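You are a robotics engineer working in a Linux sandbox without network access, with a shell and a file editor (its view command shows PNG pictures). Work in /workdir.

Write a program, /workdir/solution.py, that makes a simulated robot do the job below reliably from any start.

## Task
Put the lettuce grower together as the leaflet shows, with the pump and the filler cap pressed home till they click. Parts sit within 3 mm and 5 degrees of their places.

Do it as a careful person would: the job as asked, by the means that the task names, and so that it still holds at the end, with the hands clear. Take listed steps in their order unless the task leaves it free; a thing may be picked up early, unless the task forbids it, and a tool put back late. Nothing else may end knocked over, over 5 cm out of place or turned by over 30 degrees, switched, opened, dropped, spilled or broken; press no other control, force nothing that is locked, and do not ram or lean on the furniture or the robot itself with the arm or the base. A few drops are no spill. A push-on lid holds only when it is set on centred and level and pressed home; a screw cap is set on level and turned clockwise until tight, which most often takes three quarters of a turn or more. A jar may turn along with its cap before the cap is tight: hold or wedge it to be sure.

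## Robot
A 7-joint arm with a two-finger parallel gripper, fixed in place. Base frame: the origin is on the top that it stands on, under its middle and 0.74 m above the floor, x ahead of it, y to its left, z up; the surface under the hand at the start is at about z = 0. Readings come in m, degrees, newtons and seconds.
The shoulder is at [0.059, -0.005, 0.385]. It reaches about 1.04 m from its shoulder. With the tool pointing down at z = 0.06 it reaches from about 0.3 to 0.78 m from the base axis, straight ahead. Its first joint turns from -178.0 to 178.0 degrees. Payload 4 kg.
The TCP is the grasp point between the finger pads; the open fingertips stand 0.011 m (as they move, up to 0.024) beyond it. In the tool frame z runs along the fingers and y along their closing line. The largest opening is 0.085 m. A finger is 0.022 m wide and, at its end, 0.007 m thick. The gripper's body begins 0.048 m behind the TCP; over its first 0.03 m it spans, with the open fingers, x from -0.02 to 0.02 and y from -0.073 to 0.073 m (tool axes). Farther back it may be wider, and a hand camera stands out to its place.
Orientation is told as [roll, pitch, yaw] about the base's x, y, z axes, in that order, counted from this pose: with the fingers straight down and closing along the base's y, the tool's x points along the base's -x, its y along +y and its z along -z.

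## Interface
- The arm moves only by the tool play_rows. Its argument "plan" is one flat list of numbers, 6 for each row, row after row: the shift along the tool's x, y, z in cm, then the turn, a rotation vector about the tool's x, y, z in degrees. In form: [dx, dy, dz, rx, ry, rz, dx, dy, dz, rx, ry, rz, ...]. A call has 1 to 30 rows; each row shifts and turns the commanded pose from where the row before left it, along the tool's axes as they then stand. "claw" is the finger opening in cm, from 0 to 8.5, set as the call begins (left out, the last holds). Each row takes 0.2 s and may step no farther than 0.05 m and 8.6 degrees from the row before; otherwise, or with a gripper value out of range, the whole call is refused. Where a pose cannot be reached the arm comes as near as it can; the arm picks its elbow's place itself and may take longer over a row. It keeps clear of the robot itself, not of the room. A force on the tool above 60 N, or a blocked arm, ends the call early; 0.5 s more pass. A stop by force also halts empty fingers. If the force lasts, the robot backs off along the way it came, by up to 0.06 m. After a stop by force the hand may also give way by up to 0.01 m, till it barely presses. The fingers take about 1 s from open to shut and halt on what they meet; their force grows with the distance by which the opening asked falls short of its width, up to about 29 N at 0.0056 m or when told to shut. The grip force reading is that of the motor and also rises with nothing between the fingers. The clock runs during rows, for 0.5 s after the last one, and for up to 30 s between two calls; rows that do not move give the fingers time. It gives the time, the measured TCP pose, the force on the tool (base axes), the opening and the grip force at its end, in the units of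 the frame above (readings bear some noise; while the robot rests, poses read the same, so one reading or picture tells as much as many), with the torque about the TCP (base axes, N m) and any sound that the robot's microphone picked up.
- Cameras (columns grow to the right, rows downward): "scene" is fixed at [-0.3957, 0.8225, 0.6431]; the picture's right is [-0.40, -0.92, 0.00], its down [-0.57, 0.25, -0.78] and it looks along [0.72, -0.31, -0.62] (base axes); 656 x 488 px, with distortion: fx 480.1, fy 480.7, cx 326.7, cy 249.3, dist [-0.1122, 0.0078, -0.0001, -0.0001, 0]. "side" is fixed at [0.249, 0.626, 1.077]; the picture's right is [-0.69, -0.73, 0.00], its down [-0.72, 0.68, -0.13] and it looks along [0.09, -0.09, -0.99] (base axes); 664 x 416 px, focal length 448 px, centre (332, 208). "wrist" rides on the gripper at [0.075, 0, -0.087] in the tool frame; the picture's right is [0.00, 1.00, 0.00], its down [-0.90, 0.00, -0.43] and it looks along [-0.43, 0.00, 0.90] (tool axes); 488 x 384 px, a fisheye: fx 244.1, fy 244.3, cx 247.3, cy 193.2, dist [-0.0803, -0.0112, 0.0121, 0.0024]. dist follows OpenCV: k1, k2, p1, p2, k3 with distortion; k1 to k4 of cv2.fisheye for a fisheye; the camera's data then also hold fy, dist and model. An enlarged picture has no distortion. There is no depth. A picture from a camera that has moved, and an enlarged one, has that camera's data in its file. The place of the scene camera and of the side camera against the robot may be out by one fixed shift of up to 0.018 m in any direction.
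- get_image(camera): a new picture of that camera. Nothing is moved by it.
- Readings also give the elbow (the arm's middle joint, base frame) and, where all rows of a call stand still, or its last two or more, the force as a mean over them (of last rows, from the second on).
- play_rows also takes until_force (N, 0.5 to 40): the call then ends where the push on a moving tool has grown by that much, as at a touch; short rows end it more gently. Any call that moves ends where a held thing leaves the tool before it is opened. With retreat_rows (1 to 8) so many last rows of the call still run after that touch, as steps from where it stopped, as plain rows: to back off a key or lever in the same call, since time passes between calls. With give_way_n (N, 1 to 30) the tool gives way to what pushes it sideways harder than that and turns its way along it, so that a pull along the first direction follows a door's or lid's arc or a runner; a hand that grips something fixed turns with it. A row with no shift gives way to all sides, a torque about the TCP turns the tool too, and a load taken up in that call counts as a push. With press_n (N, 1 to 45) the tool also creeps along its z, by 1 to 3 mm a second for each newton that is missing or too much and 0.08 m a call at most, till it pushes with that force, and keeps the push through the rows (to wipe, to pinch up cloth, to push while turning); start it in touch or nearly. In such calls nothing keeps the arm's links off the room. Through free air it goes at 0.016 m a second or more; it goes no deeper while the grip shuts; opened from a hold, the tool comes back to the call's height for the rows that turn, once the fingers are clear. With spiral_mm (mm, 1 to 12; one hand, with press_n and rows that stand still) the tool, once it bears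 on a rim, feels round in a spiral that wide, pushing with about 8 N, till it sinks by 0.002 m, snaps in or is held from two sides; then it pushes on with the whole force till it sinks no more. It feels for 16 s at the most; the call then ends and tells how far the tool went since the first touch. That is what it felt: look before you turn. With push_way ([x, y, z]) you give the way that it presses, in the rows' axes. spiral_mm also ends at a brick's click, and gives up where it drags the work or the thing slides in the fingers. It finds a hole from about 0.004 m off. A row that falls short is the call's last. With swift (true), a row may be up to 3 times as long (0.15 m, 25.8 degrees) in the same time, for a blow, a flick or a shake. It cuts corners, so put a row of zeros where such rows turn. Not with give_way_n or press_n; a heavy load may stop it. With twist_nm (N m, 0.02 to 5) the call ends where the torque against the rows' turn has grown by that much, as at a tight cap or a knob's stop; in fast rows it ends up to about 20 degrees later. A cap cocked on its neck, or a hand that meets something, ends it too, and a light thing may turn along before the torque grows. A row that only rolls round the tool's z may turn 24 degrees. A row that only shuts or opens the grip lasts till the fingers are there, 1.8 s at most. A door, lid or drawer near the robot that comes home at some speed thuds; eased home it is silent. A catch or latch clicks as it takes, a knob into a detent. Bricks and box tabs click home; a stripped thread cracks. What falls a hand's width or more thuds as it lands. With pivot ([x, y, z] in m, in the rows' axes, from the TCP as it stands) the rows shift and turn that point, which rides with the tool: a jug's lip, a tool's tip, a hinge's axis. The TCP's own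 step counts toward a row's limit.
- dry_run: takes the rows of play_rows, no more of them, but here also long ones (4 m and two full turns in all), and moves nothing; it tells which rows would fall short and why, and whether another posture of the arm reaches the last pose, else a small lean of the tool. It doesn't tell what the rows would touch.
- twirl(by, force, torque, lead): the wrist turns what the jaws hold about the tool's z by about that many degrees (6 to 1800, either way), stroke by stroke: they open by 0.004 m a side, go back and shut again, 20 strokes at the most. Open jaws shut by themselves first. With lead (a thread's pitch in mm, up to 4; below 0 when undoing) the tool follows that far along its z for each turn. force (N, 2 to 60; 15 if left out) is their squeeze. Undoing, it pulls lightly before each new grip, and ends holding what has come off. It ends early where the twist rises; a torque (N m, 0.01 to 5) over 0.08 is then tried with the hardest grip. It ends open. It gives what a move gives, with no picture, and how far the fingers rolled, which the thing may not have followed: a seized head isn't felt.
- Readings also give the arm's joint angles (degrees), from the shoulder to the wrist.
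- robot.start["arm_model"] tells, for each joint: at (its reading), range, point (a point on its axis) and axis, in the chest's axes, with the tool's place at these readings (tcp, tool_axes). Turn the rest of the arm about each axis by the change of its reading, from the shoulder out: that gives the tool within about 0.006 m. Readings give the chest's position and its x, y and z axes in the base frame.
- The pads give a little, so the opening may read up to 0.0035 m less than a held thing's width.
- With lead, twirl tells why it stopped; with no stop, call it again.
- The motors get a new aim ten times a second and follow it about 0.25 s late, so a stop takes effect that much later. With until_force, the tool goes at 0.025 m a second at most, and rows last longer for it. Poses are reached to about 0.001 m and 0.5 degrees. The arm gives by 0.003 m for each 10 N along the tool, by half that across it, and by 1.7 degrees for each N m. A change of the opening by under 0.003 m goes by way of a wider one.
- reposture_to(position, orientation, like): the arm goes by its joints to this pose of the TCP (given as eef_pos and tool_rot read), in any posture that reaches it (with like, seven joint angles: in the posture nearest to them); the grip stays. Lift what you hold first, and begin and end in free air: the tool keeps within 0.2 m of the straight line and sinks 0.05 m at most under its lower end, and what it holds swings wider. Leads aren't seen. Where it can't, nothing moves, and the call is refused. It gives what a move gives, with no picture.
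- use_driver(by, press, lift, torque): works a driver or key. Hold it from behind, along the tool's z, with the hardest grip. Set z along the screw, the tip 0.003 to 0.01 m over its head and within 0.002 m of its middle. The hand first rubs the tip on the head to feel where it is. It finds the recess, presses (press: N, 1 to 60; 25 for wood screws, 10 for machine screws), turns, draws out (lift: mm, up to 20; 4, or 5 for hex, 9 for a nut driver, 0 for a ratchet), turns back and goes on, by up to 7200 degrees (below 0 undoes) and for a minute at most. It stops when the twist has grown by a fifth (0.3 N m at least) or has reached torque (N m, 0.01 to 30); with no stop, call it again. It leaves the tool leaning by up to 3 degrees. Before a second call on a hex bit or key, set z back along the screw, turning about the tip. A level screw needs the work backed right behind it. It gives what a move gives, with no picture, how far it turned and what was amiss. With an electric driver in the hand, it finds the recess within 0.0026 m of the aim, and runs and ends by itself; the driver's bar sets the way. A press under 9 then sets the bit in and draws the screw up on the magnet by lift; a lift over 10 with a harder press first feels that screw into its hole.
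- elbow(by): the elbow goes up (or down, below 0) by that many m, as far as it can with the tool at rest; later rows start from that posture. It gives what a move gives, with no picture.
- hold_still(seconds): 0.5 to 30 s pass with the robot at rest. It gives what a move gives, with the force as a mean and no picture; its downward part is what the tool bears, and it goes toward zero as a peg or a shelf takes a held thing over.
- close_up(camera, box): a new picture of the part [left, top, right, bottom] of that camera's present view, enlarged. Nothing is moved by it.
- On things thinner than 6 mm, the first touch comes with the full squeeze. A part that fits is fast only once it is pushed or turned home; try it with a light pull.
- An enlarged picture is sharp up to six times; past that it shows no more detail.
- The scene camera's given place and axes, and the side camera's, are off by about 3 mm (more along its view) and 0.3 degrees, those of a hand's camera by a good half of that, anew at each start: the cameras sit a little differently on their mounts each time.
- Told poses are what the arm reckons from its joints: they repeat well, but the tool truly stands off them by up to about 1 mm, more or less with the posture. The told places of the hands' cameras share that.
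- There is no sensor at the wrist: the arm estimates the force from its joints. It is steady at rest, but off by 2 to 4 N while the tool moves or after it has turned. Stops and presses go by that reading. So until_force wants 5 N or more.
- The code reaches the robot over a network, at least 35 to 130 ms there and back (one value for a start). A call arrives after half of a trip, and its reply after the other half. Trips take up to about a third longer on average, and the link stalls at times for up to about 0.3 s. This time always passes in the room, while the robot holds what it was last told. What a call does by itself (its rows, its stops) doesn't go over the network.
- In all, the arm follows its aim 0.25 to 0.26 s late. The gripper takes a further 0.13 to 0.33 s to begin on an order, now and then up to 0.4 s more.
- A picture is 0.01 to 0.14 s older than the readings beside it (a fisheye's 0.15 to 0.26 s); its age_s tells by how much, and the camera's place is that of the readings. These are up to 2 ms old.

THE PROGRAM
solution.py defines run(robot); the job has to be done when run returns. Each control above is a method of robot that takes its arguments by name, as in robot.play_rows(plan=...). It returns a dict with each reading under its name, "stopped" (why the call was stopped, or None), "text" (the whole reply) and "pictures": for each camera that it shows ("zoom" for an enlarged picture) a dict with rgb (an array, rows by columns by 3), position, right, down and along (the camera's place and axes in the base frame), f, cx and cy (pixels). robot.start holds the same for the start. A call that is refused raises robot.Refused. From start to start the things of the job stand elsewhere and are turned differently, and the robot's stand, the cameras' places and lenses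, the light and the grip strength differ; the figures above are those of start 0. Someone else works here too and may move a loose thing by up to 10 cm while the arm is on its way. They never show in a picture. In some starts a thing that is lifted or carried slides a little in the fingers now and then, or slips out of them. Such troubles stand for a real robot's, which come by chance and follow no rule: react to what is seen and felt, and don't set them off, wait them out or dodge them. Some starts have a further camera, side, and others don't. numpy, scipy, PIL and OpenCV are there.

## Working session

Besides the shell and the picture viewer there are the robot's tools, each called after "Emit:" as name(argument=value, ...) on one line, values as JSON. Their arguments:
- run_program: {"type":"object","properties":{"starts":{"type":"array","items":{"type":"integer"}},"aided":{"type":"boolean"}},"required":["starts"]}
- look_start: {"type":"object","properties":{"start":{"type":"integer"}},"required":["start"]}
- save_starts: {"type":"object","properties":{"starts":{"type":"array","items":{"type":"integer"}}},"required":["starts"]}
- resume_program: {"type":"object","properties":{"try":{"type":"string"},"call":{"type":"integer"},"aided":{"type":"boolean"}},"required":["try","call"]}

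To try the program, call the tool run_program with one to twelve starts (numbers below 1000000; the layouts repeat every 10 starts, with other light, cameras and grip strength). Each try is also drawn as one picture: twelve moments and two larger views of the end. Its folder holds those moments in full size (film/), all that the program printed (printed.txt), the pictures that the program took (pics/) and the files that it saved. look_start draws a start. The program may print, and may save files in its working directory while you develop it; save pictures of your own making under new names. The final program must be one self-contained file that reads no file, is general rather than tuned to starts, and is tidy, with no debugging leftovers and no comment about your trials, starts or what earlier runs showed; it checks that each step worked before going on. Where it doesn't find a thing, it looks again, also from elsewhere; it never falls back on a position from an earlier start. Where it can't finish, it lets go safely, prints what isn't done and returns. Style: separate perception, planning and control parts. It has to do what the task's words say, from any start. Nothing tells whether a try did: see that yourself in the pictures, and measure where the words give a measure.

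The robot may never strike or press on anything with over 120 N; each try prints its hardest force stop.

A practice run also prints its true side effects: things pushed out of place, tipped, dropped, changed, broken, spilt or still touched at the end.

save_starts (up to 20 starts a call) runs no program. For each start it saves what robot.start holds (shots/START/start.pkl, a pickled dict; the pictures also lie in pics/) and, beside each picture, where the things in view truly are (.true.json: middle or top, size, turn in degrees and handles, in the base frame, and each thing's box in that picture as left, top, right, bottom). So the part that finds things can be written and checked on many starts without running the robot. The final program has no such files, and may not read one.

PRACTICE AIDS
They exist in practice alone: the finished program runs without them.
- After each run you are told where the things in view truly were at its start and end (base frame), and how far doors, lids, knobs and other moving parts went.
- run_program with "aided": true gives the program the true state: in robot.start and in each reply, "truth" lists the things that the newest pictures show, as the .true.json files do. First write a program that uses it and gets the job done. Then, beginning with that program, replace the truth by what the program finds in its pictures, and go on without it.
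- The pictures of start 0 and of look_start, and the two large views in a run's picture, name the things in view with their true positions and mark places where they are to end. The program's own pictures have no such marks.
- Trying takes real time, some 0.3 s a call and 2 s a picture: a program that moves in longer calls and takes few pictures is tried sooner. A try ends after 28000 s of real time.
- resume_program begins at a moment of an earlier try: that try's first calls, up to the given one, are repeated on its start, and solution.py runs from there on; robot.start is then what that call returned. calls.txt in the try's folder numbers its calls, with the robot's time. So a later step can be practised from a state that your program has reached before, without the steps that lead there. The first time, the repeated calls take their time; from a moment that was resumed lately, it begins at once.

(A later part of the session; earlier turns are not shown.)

```bash
cd /workdir && sed -n 421,900p src/d_control.py; cat dev/x2.py dev/shim.py dev/lib.py
```

```text
            plan = self.plan(part, seat)
            if plan is None:
                return None
            handling, trip = plan
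            self.pilot.take(trip, claw=handling.grip.opening / 10)
            hover = arm.aim
            shift = self.scout.refind(part)
            if shift < 15:
                goal = part.pose @ handling.grip.pose
                arm.settle(goal.at_height(hover.p[2]))
                if not arm.feel_to(goal, force=9, step=5) and arm.tool.p[2] < goal.p[2] + 4:
                    arm.follow([[arm.tool.moved(1.5 * UP)]])
                arm.rest()
                if arm.tool.p[2] < goal.p[2] + 6 and (doubted and shift < 2
                                                      or self.scout.between_fingers(part)):
                    return handling
                note("descent", arm.reply["stopped"])
                self.pilot.lift_to(hover.p[2])
            doubted = shift < 15
        raise Mishap(f"the fingers cannot get round the {part.kind.name}")

    def take_hold(self, part, grip):
        arm, world = self.arm, self.world
        arm.set_fingers(0)
        if abs(arm.width - grip.width) > 9:
            arm.set_fingers(grip.opening)
            self.pilot.lift_to(arm.tool.p[2] + hover_height(part.kind))
            raise Mishap(f"the fingers have missed the {part.kind.name}")
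        world.held, world.in_hand = part, in_fingers(arm.tool.inverse() @ part.pose, grip)
        if part.kind is POST and POST.stands(part.pose):
            self.draw_out()

    def draw_out(self):
        """Eases the post up out of its holder, turning the hand a little where it binds."""
        arm, start = self.arm, self.arm.aim
        for turn in (0, 0, 2, -2, 4, -4, 6, -6):
            turned = start.nudged(self.world.held.pose, (0, 0, 0, 0, 0, turn))
            arm.follow([[turned.at_height(arm.tool.p[2])]], step=2)
            arm.feel_to(turned.moved((POST.entry + 5) * UP), force=7, step=4)
            self.pilot.check_hold()
            note("draw", f"{turn} {arm.tool.p[2] - start.p[2]:.1f} {arm.reply['contact_force']}")
            if arm.tool.p[2] > start.p[2] + POST.entry - 3:
                return
        raise Mishap("the post sticks in its holder")

    def let_go(self, pose):
        part, self.world.held = self.world.held, None
        part.pose = pose
        self.arm.set_fingers(self.arm.width + RELEASE)
        self.pilot.follow([[self.arm.aim.moved(hover_height(part.kind) * UP)]])

    def set_down(self, pose):
        """Lowers the held part till it touches down at about this pose, and lets it go."""
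        arm, kind = self.arm, self.world.held.kind
        goal = pose @ self.world.in_hand.inverse()
        self.pilot.travel(goal.moved(aiming_height(kind) * UP))
        if arm.feel_to(goal.moved(8 * UP), force=7, step=4):
            arm.feel_to(goal.moved(-10 * UP), force=6, step=1.5)
        self.pilot.check_hold()
        note("set down", f"{arm.tool.p[2] - goal.p[2]:.1f} {arm.reply['contact_force']}")
        self.let_go(pose)

    def clear_way(self, part):
        """Stands the nearest loose neighbour of a hemmed-in part somewhere else."""
        near = [other for other in self.world.parts if other is not part and not other.step
                and other.kind.solid.at(other.pose).gap(part.kind.solid.at(part.pose), 120) < 120]
        for other in sorted(near, key=lambda other: other.pose.apart(part.pose)[0]):
            handling = self.reach_for(other, None)
            if handling:
                self.take_hold(other, handling.grip)
                return self.set_down(handling.rest)
        raise Mishap(f"no grip on the {part.kind.name} is free and within reach")

    def fetch(self, part, step):
        """Takes a part so that it can be fitted, first standing it up or freeing it if need be."""
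        for _ in range(6):
            handling = self.reach_for(part, self.world.seat_of(step))
            if handling is None:
                self.clear_way(part)
                continue
            self.take_hold(part, handling.grip)
            if handling.fits:
                return handling
            self.set_down(handling.rest)
        raise Mishap(f"the {part.kind.name} cannot be taken the right way up")

    # ---- fitting parts ----------------------------------------------------------

    def line_up(self, step, yaw):
        """Brings the held part over its seat; gives the tool's pose at which it will be home."""
        kind, world, lift = step.kind, self.world, aiming_height(step.kind) * UP

        def home():
            return seated_tool(kind, world.seat_of(step), world.in_hand.inverse(), yaw)

        for _ in range(4):
            if kind is DECK:
                self.pilot.travel(home().moved(lift + world.tank.R @ (0, -125, 0)))
                self.scout.refind_tank([self.scout.eye.look()])
            self.pilot.travel(home().moved(lift))
            view = self.scout.eye.look()
            self.scout.check_in_hand(view)
            if kind is not DECK:
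                self.scout.refind_tank([view])
            distance, angle = self.arm.aim.apart(home().moved(lift))
            if distance < 8 and angle < 3:
                self.arm.settle(home().moved((kind.entry + 12) * UP))
                self.pilot.check_hold()
                return home()
        raise Mishap(f"the {kind.name} cannot be lined up")

    def insert(self, step, yaw):
        """Lines the held part up and lowers it till it is home."""
        kind, arm = step.kind, self.arm
        for attempt in range(5):
            try:
                goal = self.line_up(step, yaw)
            except Blocked:
                self.scout.refind_tank()
                continue
            arm.feel_to(goal.moved(-6 * UP), force=13 if kind.clicks else 7)
            if attempt and abs(arm.tool.p[2] - goal.p[2] - kind.entry) < 5:
                self.pilot.check_hold()
                arm.feel_round()
                note("spiral", arm.reply["text"][-300:])
                arm.feel_to(arm.tool.at_height(goal.p[2] - 6), force=7)
            self.pilot.check_hold()
            proud = arm.tool.p[2] - goal.p[2]
            note("insert", f"proud {proud:.1f} F {arm.reply['contact_force']} click {arm.clicked}")
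            if -4.5 < proud < (25 if kind is POST else 3.5) or kind.clicks and arm.clicked:
                return
            self.pilot.lift_to(goal.p[2] + aiming_height(kind))
        raise Mishap(f"the {kind.name} does not go into its place")

    def straighten_post(self, step):
        """Shifts the held hood along the tank till the post under it, which has play, is upright."""
        along = self.world.tank.R[:, 0]
        offset = ((self.world.tank @ step.seat).p - (self.arm.tool @ self.world.in_hand).p) @ along
        self.arm.follow([[self.arm.aim.moved(np.clip(offset, -3, 3) * along)]], step=1)

    def press_home(self, part, seat, force):
        """Presses on a part's top with the shut fingers."""
        arm = self.arm
        top = seat.apply(part.kind.points[:, 2].max() * UP)
        goal = Pose(hand_axes(self.world.tank.yaw + 180), top + fingertip(10) * UP)
        arm.set_fingers(0)
        self.pilot.travel(goal.moved(35 * UP))
        arm.feel_to(goal.moved(-(3 + 0.4 * force) * UP), force=force)
        note("press", f"{arm.tool.p[2] - goal.p[2]:.1f} {arm.reply['contact_force']} {arm.clicked}")
        self.pilot.lift_to(goal.p[2] + 60)
        arm.set_fingers(60)

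    def finish_seating(self, part, step):
        """Presses a part that has not clicked, or the post where it stands proud."""
        seat = self.world.seat_of(step)
        if part.step and part.kind.clicks and not self.arm.clicked:
            for force in (25, 40):
                if not self.arm.clicked:
                    self.press_home(part, seat, force)
            self.scout.check_seat(part, step)
        elif part.kind is POST and part in self.world.loose(POST) and part.pose.tilt < 4:
            self.press_home(part, part.pose, 15)
            self.scout.check_seat(part, step)

    def do_step(self, step):
        kind, world = step.kind, self.world
        if world.missing(kind):
            self.scout.hunt(kind)
        if not world.loose(kind):
            raise Mishap(f"no loose {kind.name} is to be seen")
        part = min(world.loose(kind), key=lambda part: (
            part.setbacks, not kind.stands(part.pose), part.pose.apart(world.tank)[0]))
        part.setbacks += 1
        self.arm.clicked = False
        handling = self.fetch(part, step)
        self.insert(step, handling.place.yaw)
        if kind is HOOD:
            self.straighten_post(step)
        self.let_go(world.seat_of(step))
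        self.scout.check_seat(part, step, from_here=True)
        self.finish_seating(part, step)

    def recover(self, step):
        """Empties the hand; after a slip, sees where the part went and whether it did harm."""
        world, arm = self.world, self.arm
        part = world.held
        arm.rest()
        if self.pilot.has_lost_hold():
            world.held, trail = None, [part.pose.p, arm.tool.p]
            world.parts.remove(part)
            self.pilot.rise()
            arm.set_fingers(MAX_OPENING)
            world.parts.append(part)
            if part.kind is step.kind:
                self.scout.check_seat(part, step)
                self.finish_seating(part, step)
            if part in world.parts and part.kind is not step.kind or part not in world.parts:
                world.lose(part, trail)
            for dome in world.fitted(DOME):
                self.scout.check_seat(dome, dome.step)
        elif part:
            self.set_down(part.pose)
        else:
            self.pilot.rise()

    def run(self):
        try:
            self.scout.survey()
            for _ in range(len(self.world.steps) + 12):
                steps = self.world.open_steps()
                if not steps:
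                    break
                try:
                    self.do_step(steps[0])
                except Mishap as mishap:
                    note("mishap", str(mishap))
                    self.recover(steps[0])
            self.pilot.rise()
        except Mishap as mishap:
            print("Not done:", mishap)
            note("mishap", str(mishap))


def run(robot):
    Job(robot).run()

# experiment: turn parts over and photograph them
def _shoot(job, part, tag):
    sc = job.scout
    close = sc.look_round(part.kind, part.pose)
    s = locate(part.kind, part.pose, close, span=16, turn=20)
    note(f"close {tag} {part.kind.name}", s, close, part.kind.outlines_at(part.pose), was=part.pose)
    if s.support > 0.4: part.pose = s.pose
    spot = job.world.board().frame.inverse().apply(part.pose.p)[:2]
    far = sc.tour([spot + (-90, 30), spot + (60, -20)])
    note(f"far {tag} {part.kind.name}", Sighting(part.pose), far, part.kind.outlines_at(part.pose))

def _turn(job, part, tilt):
    w = job.world
    def plan(part, seat):
        poses = rests(w, part, tilt); a = job.arm
        ways = pairings(w, part, side_grips(part), lambda g: [q for p in poses for q in spun(p, g, (0, 180))], a.aim)
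        if tilt == part.kind.lying: ways = [h for h in ways if abs(wrap(h.rest.yaw - w.tank.yaw, 180)) < 35]
        return first_doable(a.kinematics, w, part, ways, a.joints, a.aim, a.width)
    job.plan = plan
    h = job.reach_for(part, None); del job.plan
    job.take_hold(part, h.grip); job.set_down(h.rest)

def experiment(job):
    w = job.world; job.scout.survey()
    for step in w.steps:
        kind = step.kind
        if kind.lying and kind not in (POST, PUMP) and not w.fitted(kind):
            part = min(w.loose(kind), key=lambda p: p.pose.apart(w.tank)[0])
            _turn(job, part, kind.lying); _shoot(job, part, 'lying')
            if kind is not PUMP:
                _turn(job, part, 180); _shoot(job, part, 'inverted')
            part.setbacks = -1
        job.do_step(step)
        if kind is DOME: break

_plausible = plausible
def plausible(kind, s, views, solids, support):
    return _plausible(kind, s, views, solids, support) if kind.stands(s.pose) else True


# ---- development shim ----
import pickle, traceback, time as _time
REC = dict(calls=[], notes=[])
_STATE = dict(truth={}, job=None)


class _Recorder:
    def __init__(self, robot):
        self._r = robot; self.start = robot.start; self.Refused = robot.Refused
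        REC['start'] = self._slim(robot.start)

    def _slim(self, r):
        r = dict(r)
        if 'pictures' in r:
            r['pictures'] = {k: {**p, 'rgb': cv2.imencode('.png', np.ascontiguousarray(p['rgb']), [cv2.IMWRITE_PNG_COMPRESSION, 1])[1]} for k, p in r['pictures'].items()}
        return r

    def __getattr__(self, name):
        def call(**kw):
            r = getattr(self._r, name)(**kw)
            for p in (r.get('pictures') or {}).values(): p['call'] = len(REC['calls'])
            if r.get('truth') and r.get('pictures'): _STATE['truth'] = r['truth']
            REC['calls'].append((name, kw, self._slim(r)))
            if r.get('heard') or (r.get('stopped') and 'until_force' not in kw):
                note('event', f"{name} heard={r.get('heard')} stopped={str(r.get('stopped'))[:120]} w={r.get('width')} at={r.get('eef_pos')}")
            return r
        return call


def _snapshot(job):
    P = lambda p: p and (p.R.copy(), p.p.copy()); w = job.world
    return dict(tank=P(w.tank), first=P(w.first_tank), parts=[(p.kind.name, P(p.pose), p.step and w.steps.index(p.step), p is w.held) for p in w.parts],
                in_hand=P(w.in_hand), aim=P(job.arm.aim), mount=job.scout.eye.mount.copy())


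def _restore(job, snap):
    P = lambda p: p and Pose(*p); w = job.world
    kinds = {k.name: k for k in KIT}
    w.tank, w.first_tank = P(snap['tank']), P(snap['first'])
    w.parts = [Part(kinds[n], P(a), None if s is None else w.steps[s]) for n, a, s, h in snap['parts']]
    w.held = next((p for p, s in zip(w.parts, snap['parts']) if s[3]), None)
    w.in_hand = P(snap['in_hand']); job.scout.eye.mount[:] = snap['mount']


def note(tag, s=None, views=(), outlines=None, others=NO_BOXES, was=None):
    d = dict(tag=tag, call=len(REC['calls']), truth=_STATE['truth'])
    if isinstance(s, Sighting):
        box = lambda b: (b.R, b.centre, b.half)
        d.update(pose=(s.pose.R, s.pose.p), q=(s.support, s.firmness, s.seen), mount=_STATE['job'].scout.eye.mount.copy(), dmount=s.mount,
                 views=[(v.picture.get('call'), v.tool.R, v.tool.p) for v in views], outlines=[(o.cue, o.points) for o in outlines], others=box(others),
                 was=None if was is None else (was.R, was.p))
    else:
        d['text'] = str(s)
    d['snap'] = _snapshot(_STATE['job'])
    REC['notes'].append(d)
    if tag == 'mishap':
        print(len(REC['calls']), d['text'])
        _STATE['job'].arm.robot.get_image(camera='scene')
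        _STATE['job'].arm.robot.get_image(camera='wrist')


def run(robot):
    job = _STATE['job'] = Job(_Recorder(robot))
    try:
        globals().get('experiment', Job.run)(job)
    except Exception:
        print(traceback.format_exc()[-900:])
    finally:
        REC['end'] = robot.get_image(camera='scene').get('truth')
        pickle.dump(REC, open('rec.pkl', 'wb'))
import sys,pickle,time,json
src=''.join(open(f'/workdir/src/{n}.py').read() for n in('a_kit','b_perception','c_planning','d_control'))
open('/tmp/sol_mod.py','w').write(src); sys.path.insert(0,'/tmp')
from sol_mod import *
import sol_mod as S
np.set_printoptions(precision=1,suppress=True,linewidth=160)
def toolpose(pos,rot): return Pose(Rotation.from_euler('xyz',rot,degrees=True).as_matrix()@FINGERS_DOWN,np.array(pos)*1000)
def oldview(p,mount): return View(p,toolpose(*p['tool'][:2]),p['tool'][2]*1000,mount)
def overlay(view,items,size=488,crop=None):
    im=np.ascontiguousarray(np.asarray(view.picture['rgb'])[...,::-1]); im=np.clip((im/255.)**0.7*255,0,255).astype(np.uint8)
    x0,y0,w=0,0,max(im.shape[:2])
    if crop is not None:
        c=view.project(crop[0]); w=2*crop[1]*view.focal/np.linalg.norm(crop[0]-view.camera.p); x0,y0=c[0]-w/2,c[1]-w/2
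    k=size/w
    im=cv2.warpAffine(im,np.array([[k,0,-x0*k],[0,k,-y0*k]]),(size,size),flags=cv2.INTER_CUBIC)
    for it in items:
        outs,pose=it[:2]; others=it[2] if len(it)>2 else NO_BOXES
        for o in outs:
            sp,n,_=silhouette(o,pose,view,others)
            if len(sp)<3: continue
            off,g=find_edges(view,sp,n,o.cue,1.5)
            ok=np.abs(np.nan_to_num(off,nan=99))<np.maximum(1,0.55*np.linalg.norm(g,axis=1))
            for u,gd in zip((view.project(sp)-[x0,y0])*k,ok): cv2.circle(im,tuple(int(round(t)) for t in u),1 if size>300 else 0,(255,255,0) if gd else (255,0,255),-1)
    return im
def mont(T,c=3,out='/workdir/v.png'):
    T=T+[np.zeros_like(T[0])]*(-len(T)%c)
    cv2.imwrite(out,np.vstack([np.hstack(T[i:i+c]) for i in range(0,len(T),c)]))
def label(im,t): cv2.putText(im,t,(3,14),0,0.45,(0,255,255)); return im
def fmt(s): return f'({s.pose.p[0]:.1f},{s.pose.p[1]:.1f},{s.pose.p[2]:.1f} y{s.pose.yaw:.1f}) s{s.support:.2f} f{s.firmness:.2f} v{s.seen:.2f}'
NAMES={'tank':'grower tank','pump':'water pump','deck':'grow deck','filler cap':'filler cap','basket':'net basket','pod':'seed pod','dome':'clear dome','post':'lamp post','hood':'lamp hood'}
CENTRE={'tank':(0,13,39),'pump':(0,0,24),'deck':(0,0,15),'filler cap':(0,0,8),'basket':(0,0,27.5),'pod':(0,0,31),'dome':(0,0,19),'post':(0,0,110),'hood':(0,31,12.3)}
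KINDS={k.name:k for k in KIT}
class Rec:
    def __init__(s,run):
        import glob
        s.dir=sorted(glob.glob(f'/workdir/runs/{run}*'))[0]; s.d=pickle.load(open(s.dir+'/rec.pkl','rb')); s.calls=s.d['calls']; s.notes=s.d['notes']
    def reply(s,i):
        r=dict(s.calls[i][2] if i is not None else s.d['start'])
        if r.get('pictures'): r['pictures']={k:{**p,'rgb':cv2.imdecode(p['rgb'],1)} for k,p in r['pictures'].items()}
        return r
    def view(s,i,mount=None):
        r=s.reply(i); p=list(r['pictures'].values())[0]; p['call']=i
        j=i
        while j>=0 and 'eef_pos' not in s.calls[j][2]: j-=1
        q=s.calls[j][2] if j>=0 else s.d['start']
        return View(p,toolpose(q['eef_pos'],q['tool_rot']),q['width']*1000,s.mount() if mount is None else mount)
    def mount(s): return [n['mount'] for n in s.notes if 'mount' in n][-1].copy()
    def views(s,n): return [s.view(v[0],n['mount']+n['dmount']) for v in n['views']]
def kind_of(tag): return next((k for k in NAMES if tag.endswith(k)),None)
def true_err(name,pose,truth):
    c=pose.apply(CENTRE[name]); L=[t for t in truth or [] if t['name']==NAMES[name]]
    if not L: return None
    t=min(L,key=lambda t:np.linalg.norm(np.array(t['centre'])*1000-c))
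    return c-np.array(t['centre'])*1000,wrap(pose.yaw-t['yaw'],KINDS[name].period) if KINDS[name].period else 0,t['tilt']
def line(n):
    if 'text' in n: return f"{n['call']:4d} {n['tag']}: {n['text']}"
    P=Pose(*n['pose']); o=f"{n['call']:4d} {n['tag']:17s} s{n['q'][0]:.2f} f{n['q'][1]:.2f} v{n['q'][2]:.2f}"
    k=kind_of(n['tag']); e=true_err(k,P,n['truth']) if k else None
    o+=f" err {e[0]} y{e[1]:.1f} tilt {P.tilt:.1f}/{e[2]}" if e else f" at {P.p} y{P.yaw:.1f}"
    if n['was']: o+=f" d {P.p-n['was'][1]}"
    if n['dmount'].any(): o+=f" m {np.array2string(n['dmount'],precision=2)}"
    return o
def picture(r,n,vi=0,size=340):
    v=r.views(n)[vi]; outs=[Outline(c,p) for c,p in n['outlines']]; P=Pose(*n['pose'])
    pts=P.apply(np.vstack([o.points for o in outs])); R=np.ptp(pts,axis=0).max()
    crop=(pts.mean(0),R*0.9) if v.fisheye and R<100 else None
    return label(overlay(v,[(outs,P,Boxes(*n['others']))],size,crop),f"{n['call']} {n['tag']} {n['q'][0]:.2f}")
```

```bash
cd /workdir && grep -n "in_hand\|in_fingers\|def grasp\|def take" src_v1/*.py | head -40; cat dev/ed.py dev/show.py dev/stats.py; ls runs
```

```text
src_v1/b_perception.py:240:def locate_in_hand(kind, pose, views, wide):
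src_v1/c_planning.py:172:def laden_hand(kind, in_hand):
src_v1/c_planning.py:174:    sunk = in_hand @ Pose(p=-(slide_margin(kind) - 7) * UP)
src_v1/c_planning.py:175:    return hand_boxes(kind.width) + kind.solid.at(in_hand) + kind.solid.at(sunk)
src_v1/d_control.py:115:        self.in_hand = None     # its pose in the tool frame
src_v1/d_control.py:120:        return laden_hand(self.held.kind, self.in_hand) if self.held else hand_boxes(self.arm.width)
src_v1/d_control.py:145:    def take(self, trip, **options):
src_v1/d_control.py:258:        others = self.held.kind.solid.at(view.tool @ self.in_hand) if self.held else NO_BOXES
src_v1/d_control.py:269:    def check_in_hand(self, view):
src_v1/d_control.py:272:        pose = view.tool @ self.in_hand
src_v1/d_control.py:273:        rough = locate_in_hand(kind, pose, [view], wide=True)
src_v1/d_control.py:284:        slid = locate_in_hand(kind, rough.pose, views, wide=False)
src_v1/d_control.py:288:            self.in_hand = view.tool.inverse() @ sighting.pose
src_v1/d_control.py:325:        self.held, self.in_hand = part, arm.tool.inverse() @ part.pose
src_v1/d_control.py:326:        self.in_hand.p[1] = handling.grip.inverse().p[1]
src_v1/d_control.py:334:        kind, grip = self.held.kind, self.in_hand.inverse()
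src_v1/d_control.py:359:            self.check_in_hand(view)
src_v1/d_control.py:387:        part.pose = arm.tool @ self.in_hand
src_v1/d_control.py:417:            goal = self.seated_tool(part.pose, (part.pose @ self.in_hand.inverse()).yaw)
def sub(f,*pairs):
    p=f'/workdir/src/{f}.py'; s=open(p).read()
    for a,b in zip(pairs[::2],pairs[1::2]):
        assert s.count(a)==1,(s.count(a),a[:80])
        s=s.replace(a,b)
    open(p,'w').write(s)
def block(f,start,end,new):
    p=f'/workdir/src/{f}.py'; s=open(p).read(); assert s.count(start)==1,(s.count(start),start)
    i=s.index(start); j=s.index(end,i+len(start)) if end else len(s)
    open(p,'w').write(s[:i]+new+s[j:])
from lib import *
import re
r=Rec(sys.argv[1]); pat=sys.argv[2] if len(sys.argv)>2 else '.'
N=[n for n in r.notes if re.search(pat,f"{n['call']} {n['tag']}")]
for n in N: print(line(n))
if len(sys.argv)>3:
    c=int(sys.argv[3]); mont([picture(r,n,vi,min(680,1380//c)) for n in N if 'pose' in n for vi in (range(len(n['views'])) if len(sys.argv)>4 else [0])],c)
print('calls',len(r.calls),'time',[c[2].get('time_s') for c in r.calls if c[2].get('time_s')][-1])
from lib import *
import glob,collections,re
runs=[d.split('/')[-1] for p in sys.argv[1].split(',') for d in sorted(glob.glob(f'/workdir/runs/{p}*'))]
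D=collections.defaultdict(list)
for run in runs:
    try: r=Rec(run)
    except Exception: continue
    for n in r.notes:
        if 'pose' not in n or not re.search(sys.argv[2],n['tag']): continue
        P=Pose(*n['pose']); row=[n['q'][0],n['q'][1],n['q'][2]]
        if n['was']:
            W=Pose(*n['was']); k=KINDS[kind_of(n['tag'])]; c=(0,0,k.size[2]); d=P.apply(c)-W.apply(c)
            row+=[np.hypot(*d[:2]),d[2],np.degrees(np.arccos(min(1,P.R[:,2]@W.R[:,2])))]
        D[n['tag']].append(row)
np.set_printoptions(precision=2)
for t in sorted(D):
    a=np.array(D[t]); print(f'{t:18s} n{len(a):3d} min',a.min(0),'med',np.median(a,0)[:2],'max',a.max(0)[3:])
002_start5
003_start0
003_start5
004_start0
005_start0
006_start0
007_start0
008_start0
009_start0
010_start0
011_start0
012_start0
013_start0
014_start0
015_start0
015_start1
016_start20
016_start21
016_start22
016_start23
017_start20
018_start20
019_start20
019_start21
019_start24
020_start21
020_start24
020_start25
020_start29
021_start21
021_start25
021_start26
021_start27
021_start28
021_start30
022_start21
023_start21
024_start22
```

```bash
cd /workdir && python3 dev/show.py 023 'deck|tank|insert|spiral' 3 all | head -40;  python3 dev/show.py 024 'base tank|held deck|firm deck|insert|spiral' 3 | head -40
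```

```text
   9 survey deck       s0.74 f0.70 v0.85 err [-0.8 -0.3  0. ] y0.5 tilt 0.0/0
  17 survey deck       s0.84 f0.85 v0.85 err [-0.4 -0.4  0. ] y-0.1 tilt 0.0/0
  88 base tank         s0.79 f0.65 v0.42 err [-0.3  0.1  0. ] y0.2 tilt 0.0/0
  92 insert: proud 0.6 F [0.4, -0.5, 1.8] click True
  99 refind deck       s0.88 f0.66 v0.83 err [-0.5 -0.5  0. ] y0.1 tilt 0.0/0
 105 between deck      s0.87 f0.59 v0.54 err [-0.5 -0.7  0. ] y0.0 tilt 0.0/0
 108 base tank         s0.91 f0.88 v0.33 err [0.7 0.4 0. ] y-0.3 tilt 0.0/0
 110 rough deck        s0.81 f0.63 v0.46 err [ 0.2 -0.6 -0.1] y0.4 tilt 0.7/0 d [ 0.8 -0.6  0.2]
 110 firm deck         s0.71 f0.68 v0.46 err [-0.3 -0.4 -0.3] y0.6 tilt 0.3/0 d [ 0.2 -0.3  0. ]
 110 held deck         s0.81 f0.63 v0.46 err [ 0.2 -0.6 -0.2] y0.4 tilt 0.7/0 d [ 0.9 -0.6  0.2]
 114 insert: proud 4.2 F [-3.7, 1.0, 0.2] click False
 117 base tank         s0.91 f0.88 v0.33 err [0.1 0.3 0. ] y-0.4 tilt 0.0/0
 119 rough deck        s0.85 f0.70 v0.47 err [ 0.2 -0.2  0.3] y0.2 tilt 0.3/0 d [ 0.7 -0.1 -0. ]
 119 firm deck         s0.69 f0.57 v0.46 err [-0.3 -0.   0.3] y0.5 tilt 0.4/0 d [ 0.   0.2 -0. ]
 119 held deck         s0.85 f0.70 v0.47 err [ 0.2 -0.3  0.3] y0.2 tilt 0.3/0 d [ 0.7 -0.1 -0.1]
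 123 insert: proud -0.1 F [2.1, -0.7, -2.2] click False
 126 verify deck       s0.82 f0.36 v0.71 err [-0.6 -0.2  0.1] y-0.2 tilt 0.3/0 d [-0.7 -0.5  0.1]
calls 209 time 340.3
  40 base tank         s0.67 f0.47 v0.42 err [ 0.2 -0.3  0. ] y0.1 tilt 0.0/0
  42 insert: proud 0.2 F [0.3, 0.4, 2.2] click True
  58 base tank         s0.55 f0.50 v0.32 err [ 1.2 -3.3  0. ] y-0.2 tilt 0.0/0
  60 firm deck         s0.64 f0.53 v0.46 err [ 0.2 -0.   0.2] y0.7 tilt 0.1/0 d [ 0.5  0.4 -0. ]
  60 held deck         s0.76 f0.59 v0.46 err [ 1.  -0.6 -0.6] y0.2 tilt 0.3/0 d [ 1.3 -0.3 -0.8]
  64 insert: proud 6.6 F [-0.8, 0.7, -0.9] click False
  67 base tank         s0.58 f0.51 v0.33 err [ 1.1 -2.9  0. ] y-0.2 tilt 0.0/0
  69 firm deck         s0.58 f0.46 v0.46 err [-0.7  1.  -0.2] y0.8 tilt 0.2/0 d [0.2 0.3 0.2]
  69 held deck         s0.76 f0.62 v0.45 err [ 0.1  0.2 -0.5] y0.1 tilt 0.6/0 d [ 1.1 -0.5 -0.1]
  74 spiral: : [340.0, -100.0]
the tool went since the first touch: [-0.0013, 0.0035, -0.0059]
chest position: [0.0001, -0.0001, 0.3847]
chest axes: [[1.0, 0.0, 0.0], [0.0, 1.0, 0.0], [0.0, 0.0, 1.0]]
stopped in row 3: it sank and bears again, or is held from two sides; the commanded pose is now the measured one
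  75 insert: proud -0.5 F [-0.3, -0.5, 0.1] click False
 207 insert: proud 0.1 F [0.4, -0.1, 0.0] click True
calls 215 time 402.0
```

```bash
cd /workdir && python3 dev/show.py 024 '^(40|58) base tank' 2 
```

```text
  40 base tank         s0.67 f0.47 v0.42 err [ 0.2 -0.3  0. ] y0.1 tilt 0.0/0
  58 base tank         s0.55 f0.50 v0.32 err [ 1.2 -3.3  0. ] y-0.2 tilt 0.0/0
calls 215 time 402.0
```

View /workdir/v.png

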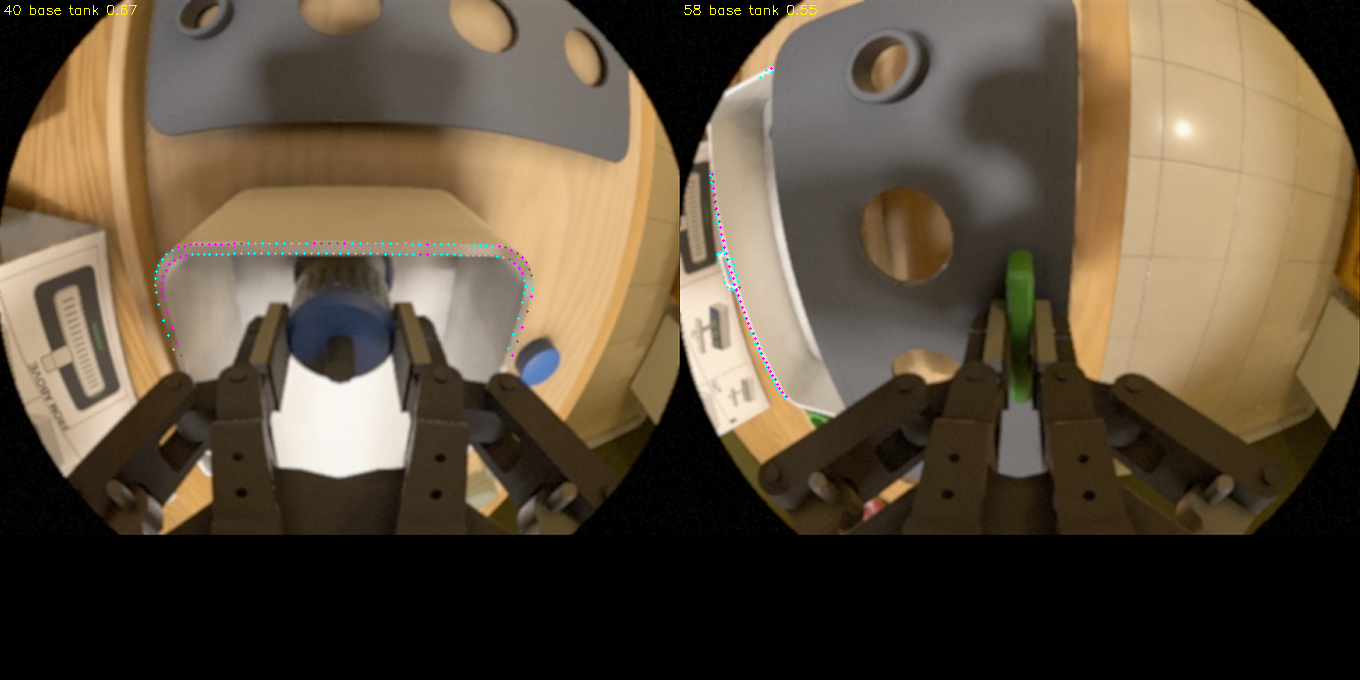

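```bash
cd /workdir && cat dev/calls.py; cd dev && python3 calls.py 020_start29 174 190; cat ../runs/020_start29/printed.txt | head; ls ../runs/020_start29 ../runs/020_start29/film; python3 show.py 021 'held deck|firm deck|base tank' | head
```

```text
from lib import *
r=Rec(sys.argv[1])
for i in range(int(sys.argv[2]),min(len(r.calls),int(sys.argv[3]))):
    n,kw,rep=r.calls[i]
    if 'eef_pos' in rep:
        p=np.array(kw.get('plan',[])).reshape(-1,6)
        print(i,n[:4],len(p),{k:v for k,v in kw.items() if k not in('plan','position','orientation','like')} or '',np.array(rep['eef_pos'])*1000,rep['tool_rot'],'F',rep['contact_force'],'w%.1f'%(1000*rep['width']),np.array(rep['joint angles']).round().astype(int) if len(sys.argv)>4 else '',rep.get('heard') or '',(rep['stopped'] or '')[:45])
    else: print(i,n)
174 get_image
175 play 3  [669.2 443.8 148.7] [-0.4, -18.1, -0.2] F [-2.1, -2.4, -2.6] w54.0   
176 play 3  [669.2 443.6 148.7] [0.1, -17.9, 0.1] F [-1.4, -0.6, -0.9] w54.0   
177 play 13 {'until_force': 9} [669.3 443.6  89.3] [0.2, -18.3, 0.0] F [0.6, -1.4, 2.1] w54.0   
178 play 1  [669.2 443.7  89.2] [0.2, -18.3, 0.0] F [0.6, -2.7, 2.3] w54.0   
179 get_image
180 play 1 {'claw': 0.0} [669.2 443.7  89.2] [0.2, -18.3, 0.0] F [-0.3, -2.2, 2.8] w29.6   
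181 play 17  [504.  434.1 203.1] [0.3, -18.3, 0.1] F [-1.2, -1.0, -0.2] w0.0  thud stopped in row 13: the held thing left the to
182 get_image
183 get_image
184 play 8  [490.4 418.6 349.6] [0.2, -18.3, 0.1] F [-1.1, -0.1, 2.1] w0.0   
185 repo 0  [589.7 358.7 350. ] [0.2, -0.1, -118.2] F [-3.9, -1.0, 1.4] w0.0   
186 play 1  [589.6 358.9 350.2] [0.2, -0.1, -118.1] F [-4.1, 0.1, 2.0] w0.0   
187 get_image
188 repo 0  [480.9 482.2 350.5] [-0.1, 0.0, -103.1] F [-3.9, 0.7, 0.5] w0.0   
189 play 1  [481.  482.2 350.4] [-0.1, 0.0, -103.1] F [-3.7, 1.2, 0.2] w0.0   
182 the pod has left the fingers
201 the pod is not where it was
228 the pod is not where it was
Not done: the pod could not be fitted
243 the pod could not be fitted
../runs/020_start29:
calls.txt
film
film.png
pics
printed.txt
rec.pkl
solution.py

../runs/020_start29/film:
00_0s.png
01_35s.png
02_57s.png
03_85s.png
04_107s.png
05_135s.png
06_158s.png
07_201s.png
08_256s.png
09_309s.png
10_360s.png
11_394s.png
  33 base tank         s0.74 f0.66 v0.42 err [-0.3  0.4  0. ] y0.4 tilt 0.0/0
  49 base tank         s0.85 f0.82 v0.33 err [0.1 0.4 0. ] y0.1 tilt 0.0/0
  51 firm deck         s0.81 f0.80 v0.46 err [-0.8 -0.3  0.1] y0.0 tilt 0.1/0 d [ 0.1 -0.7 -0.1]
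  51 held deck         s0.81 f0.65 v0.46 err [-0.9 -0.2  0.2] y0.0 tilt 0.2/0 d [ 0.1 -0.7  0. ]
calls 304 time 466.7
```

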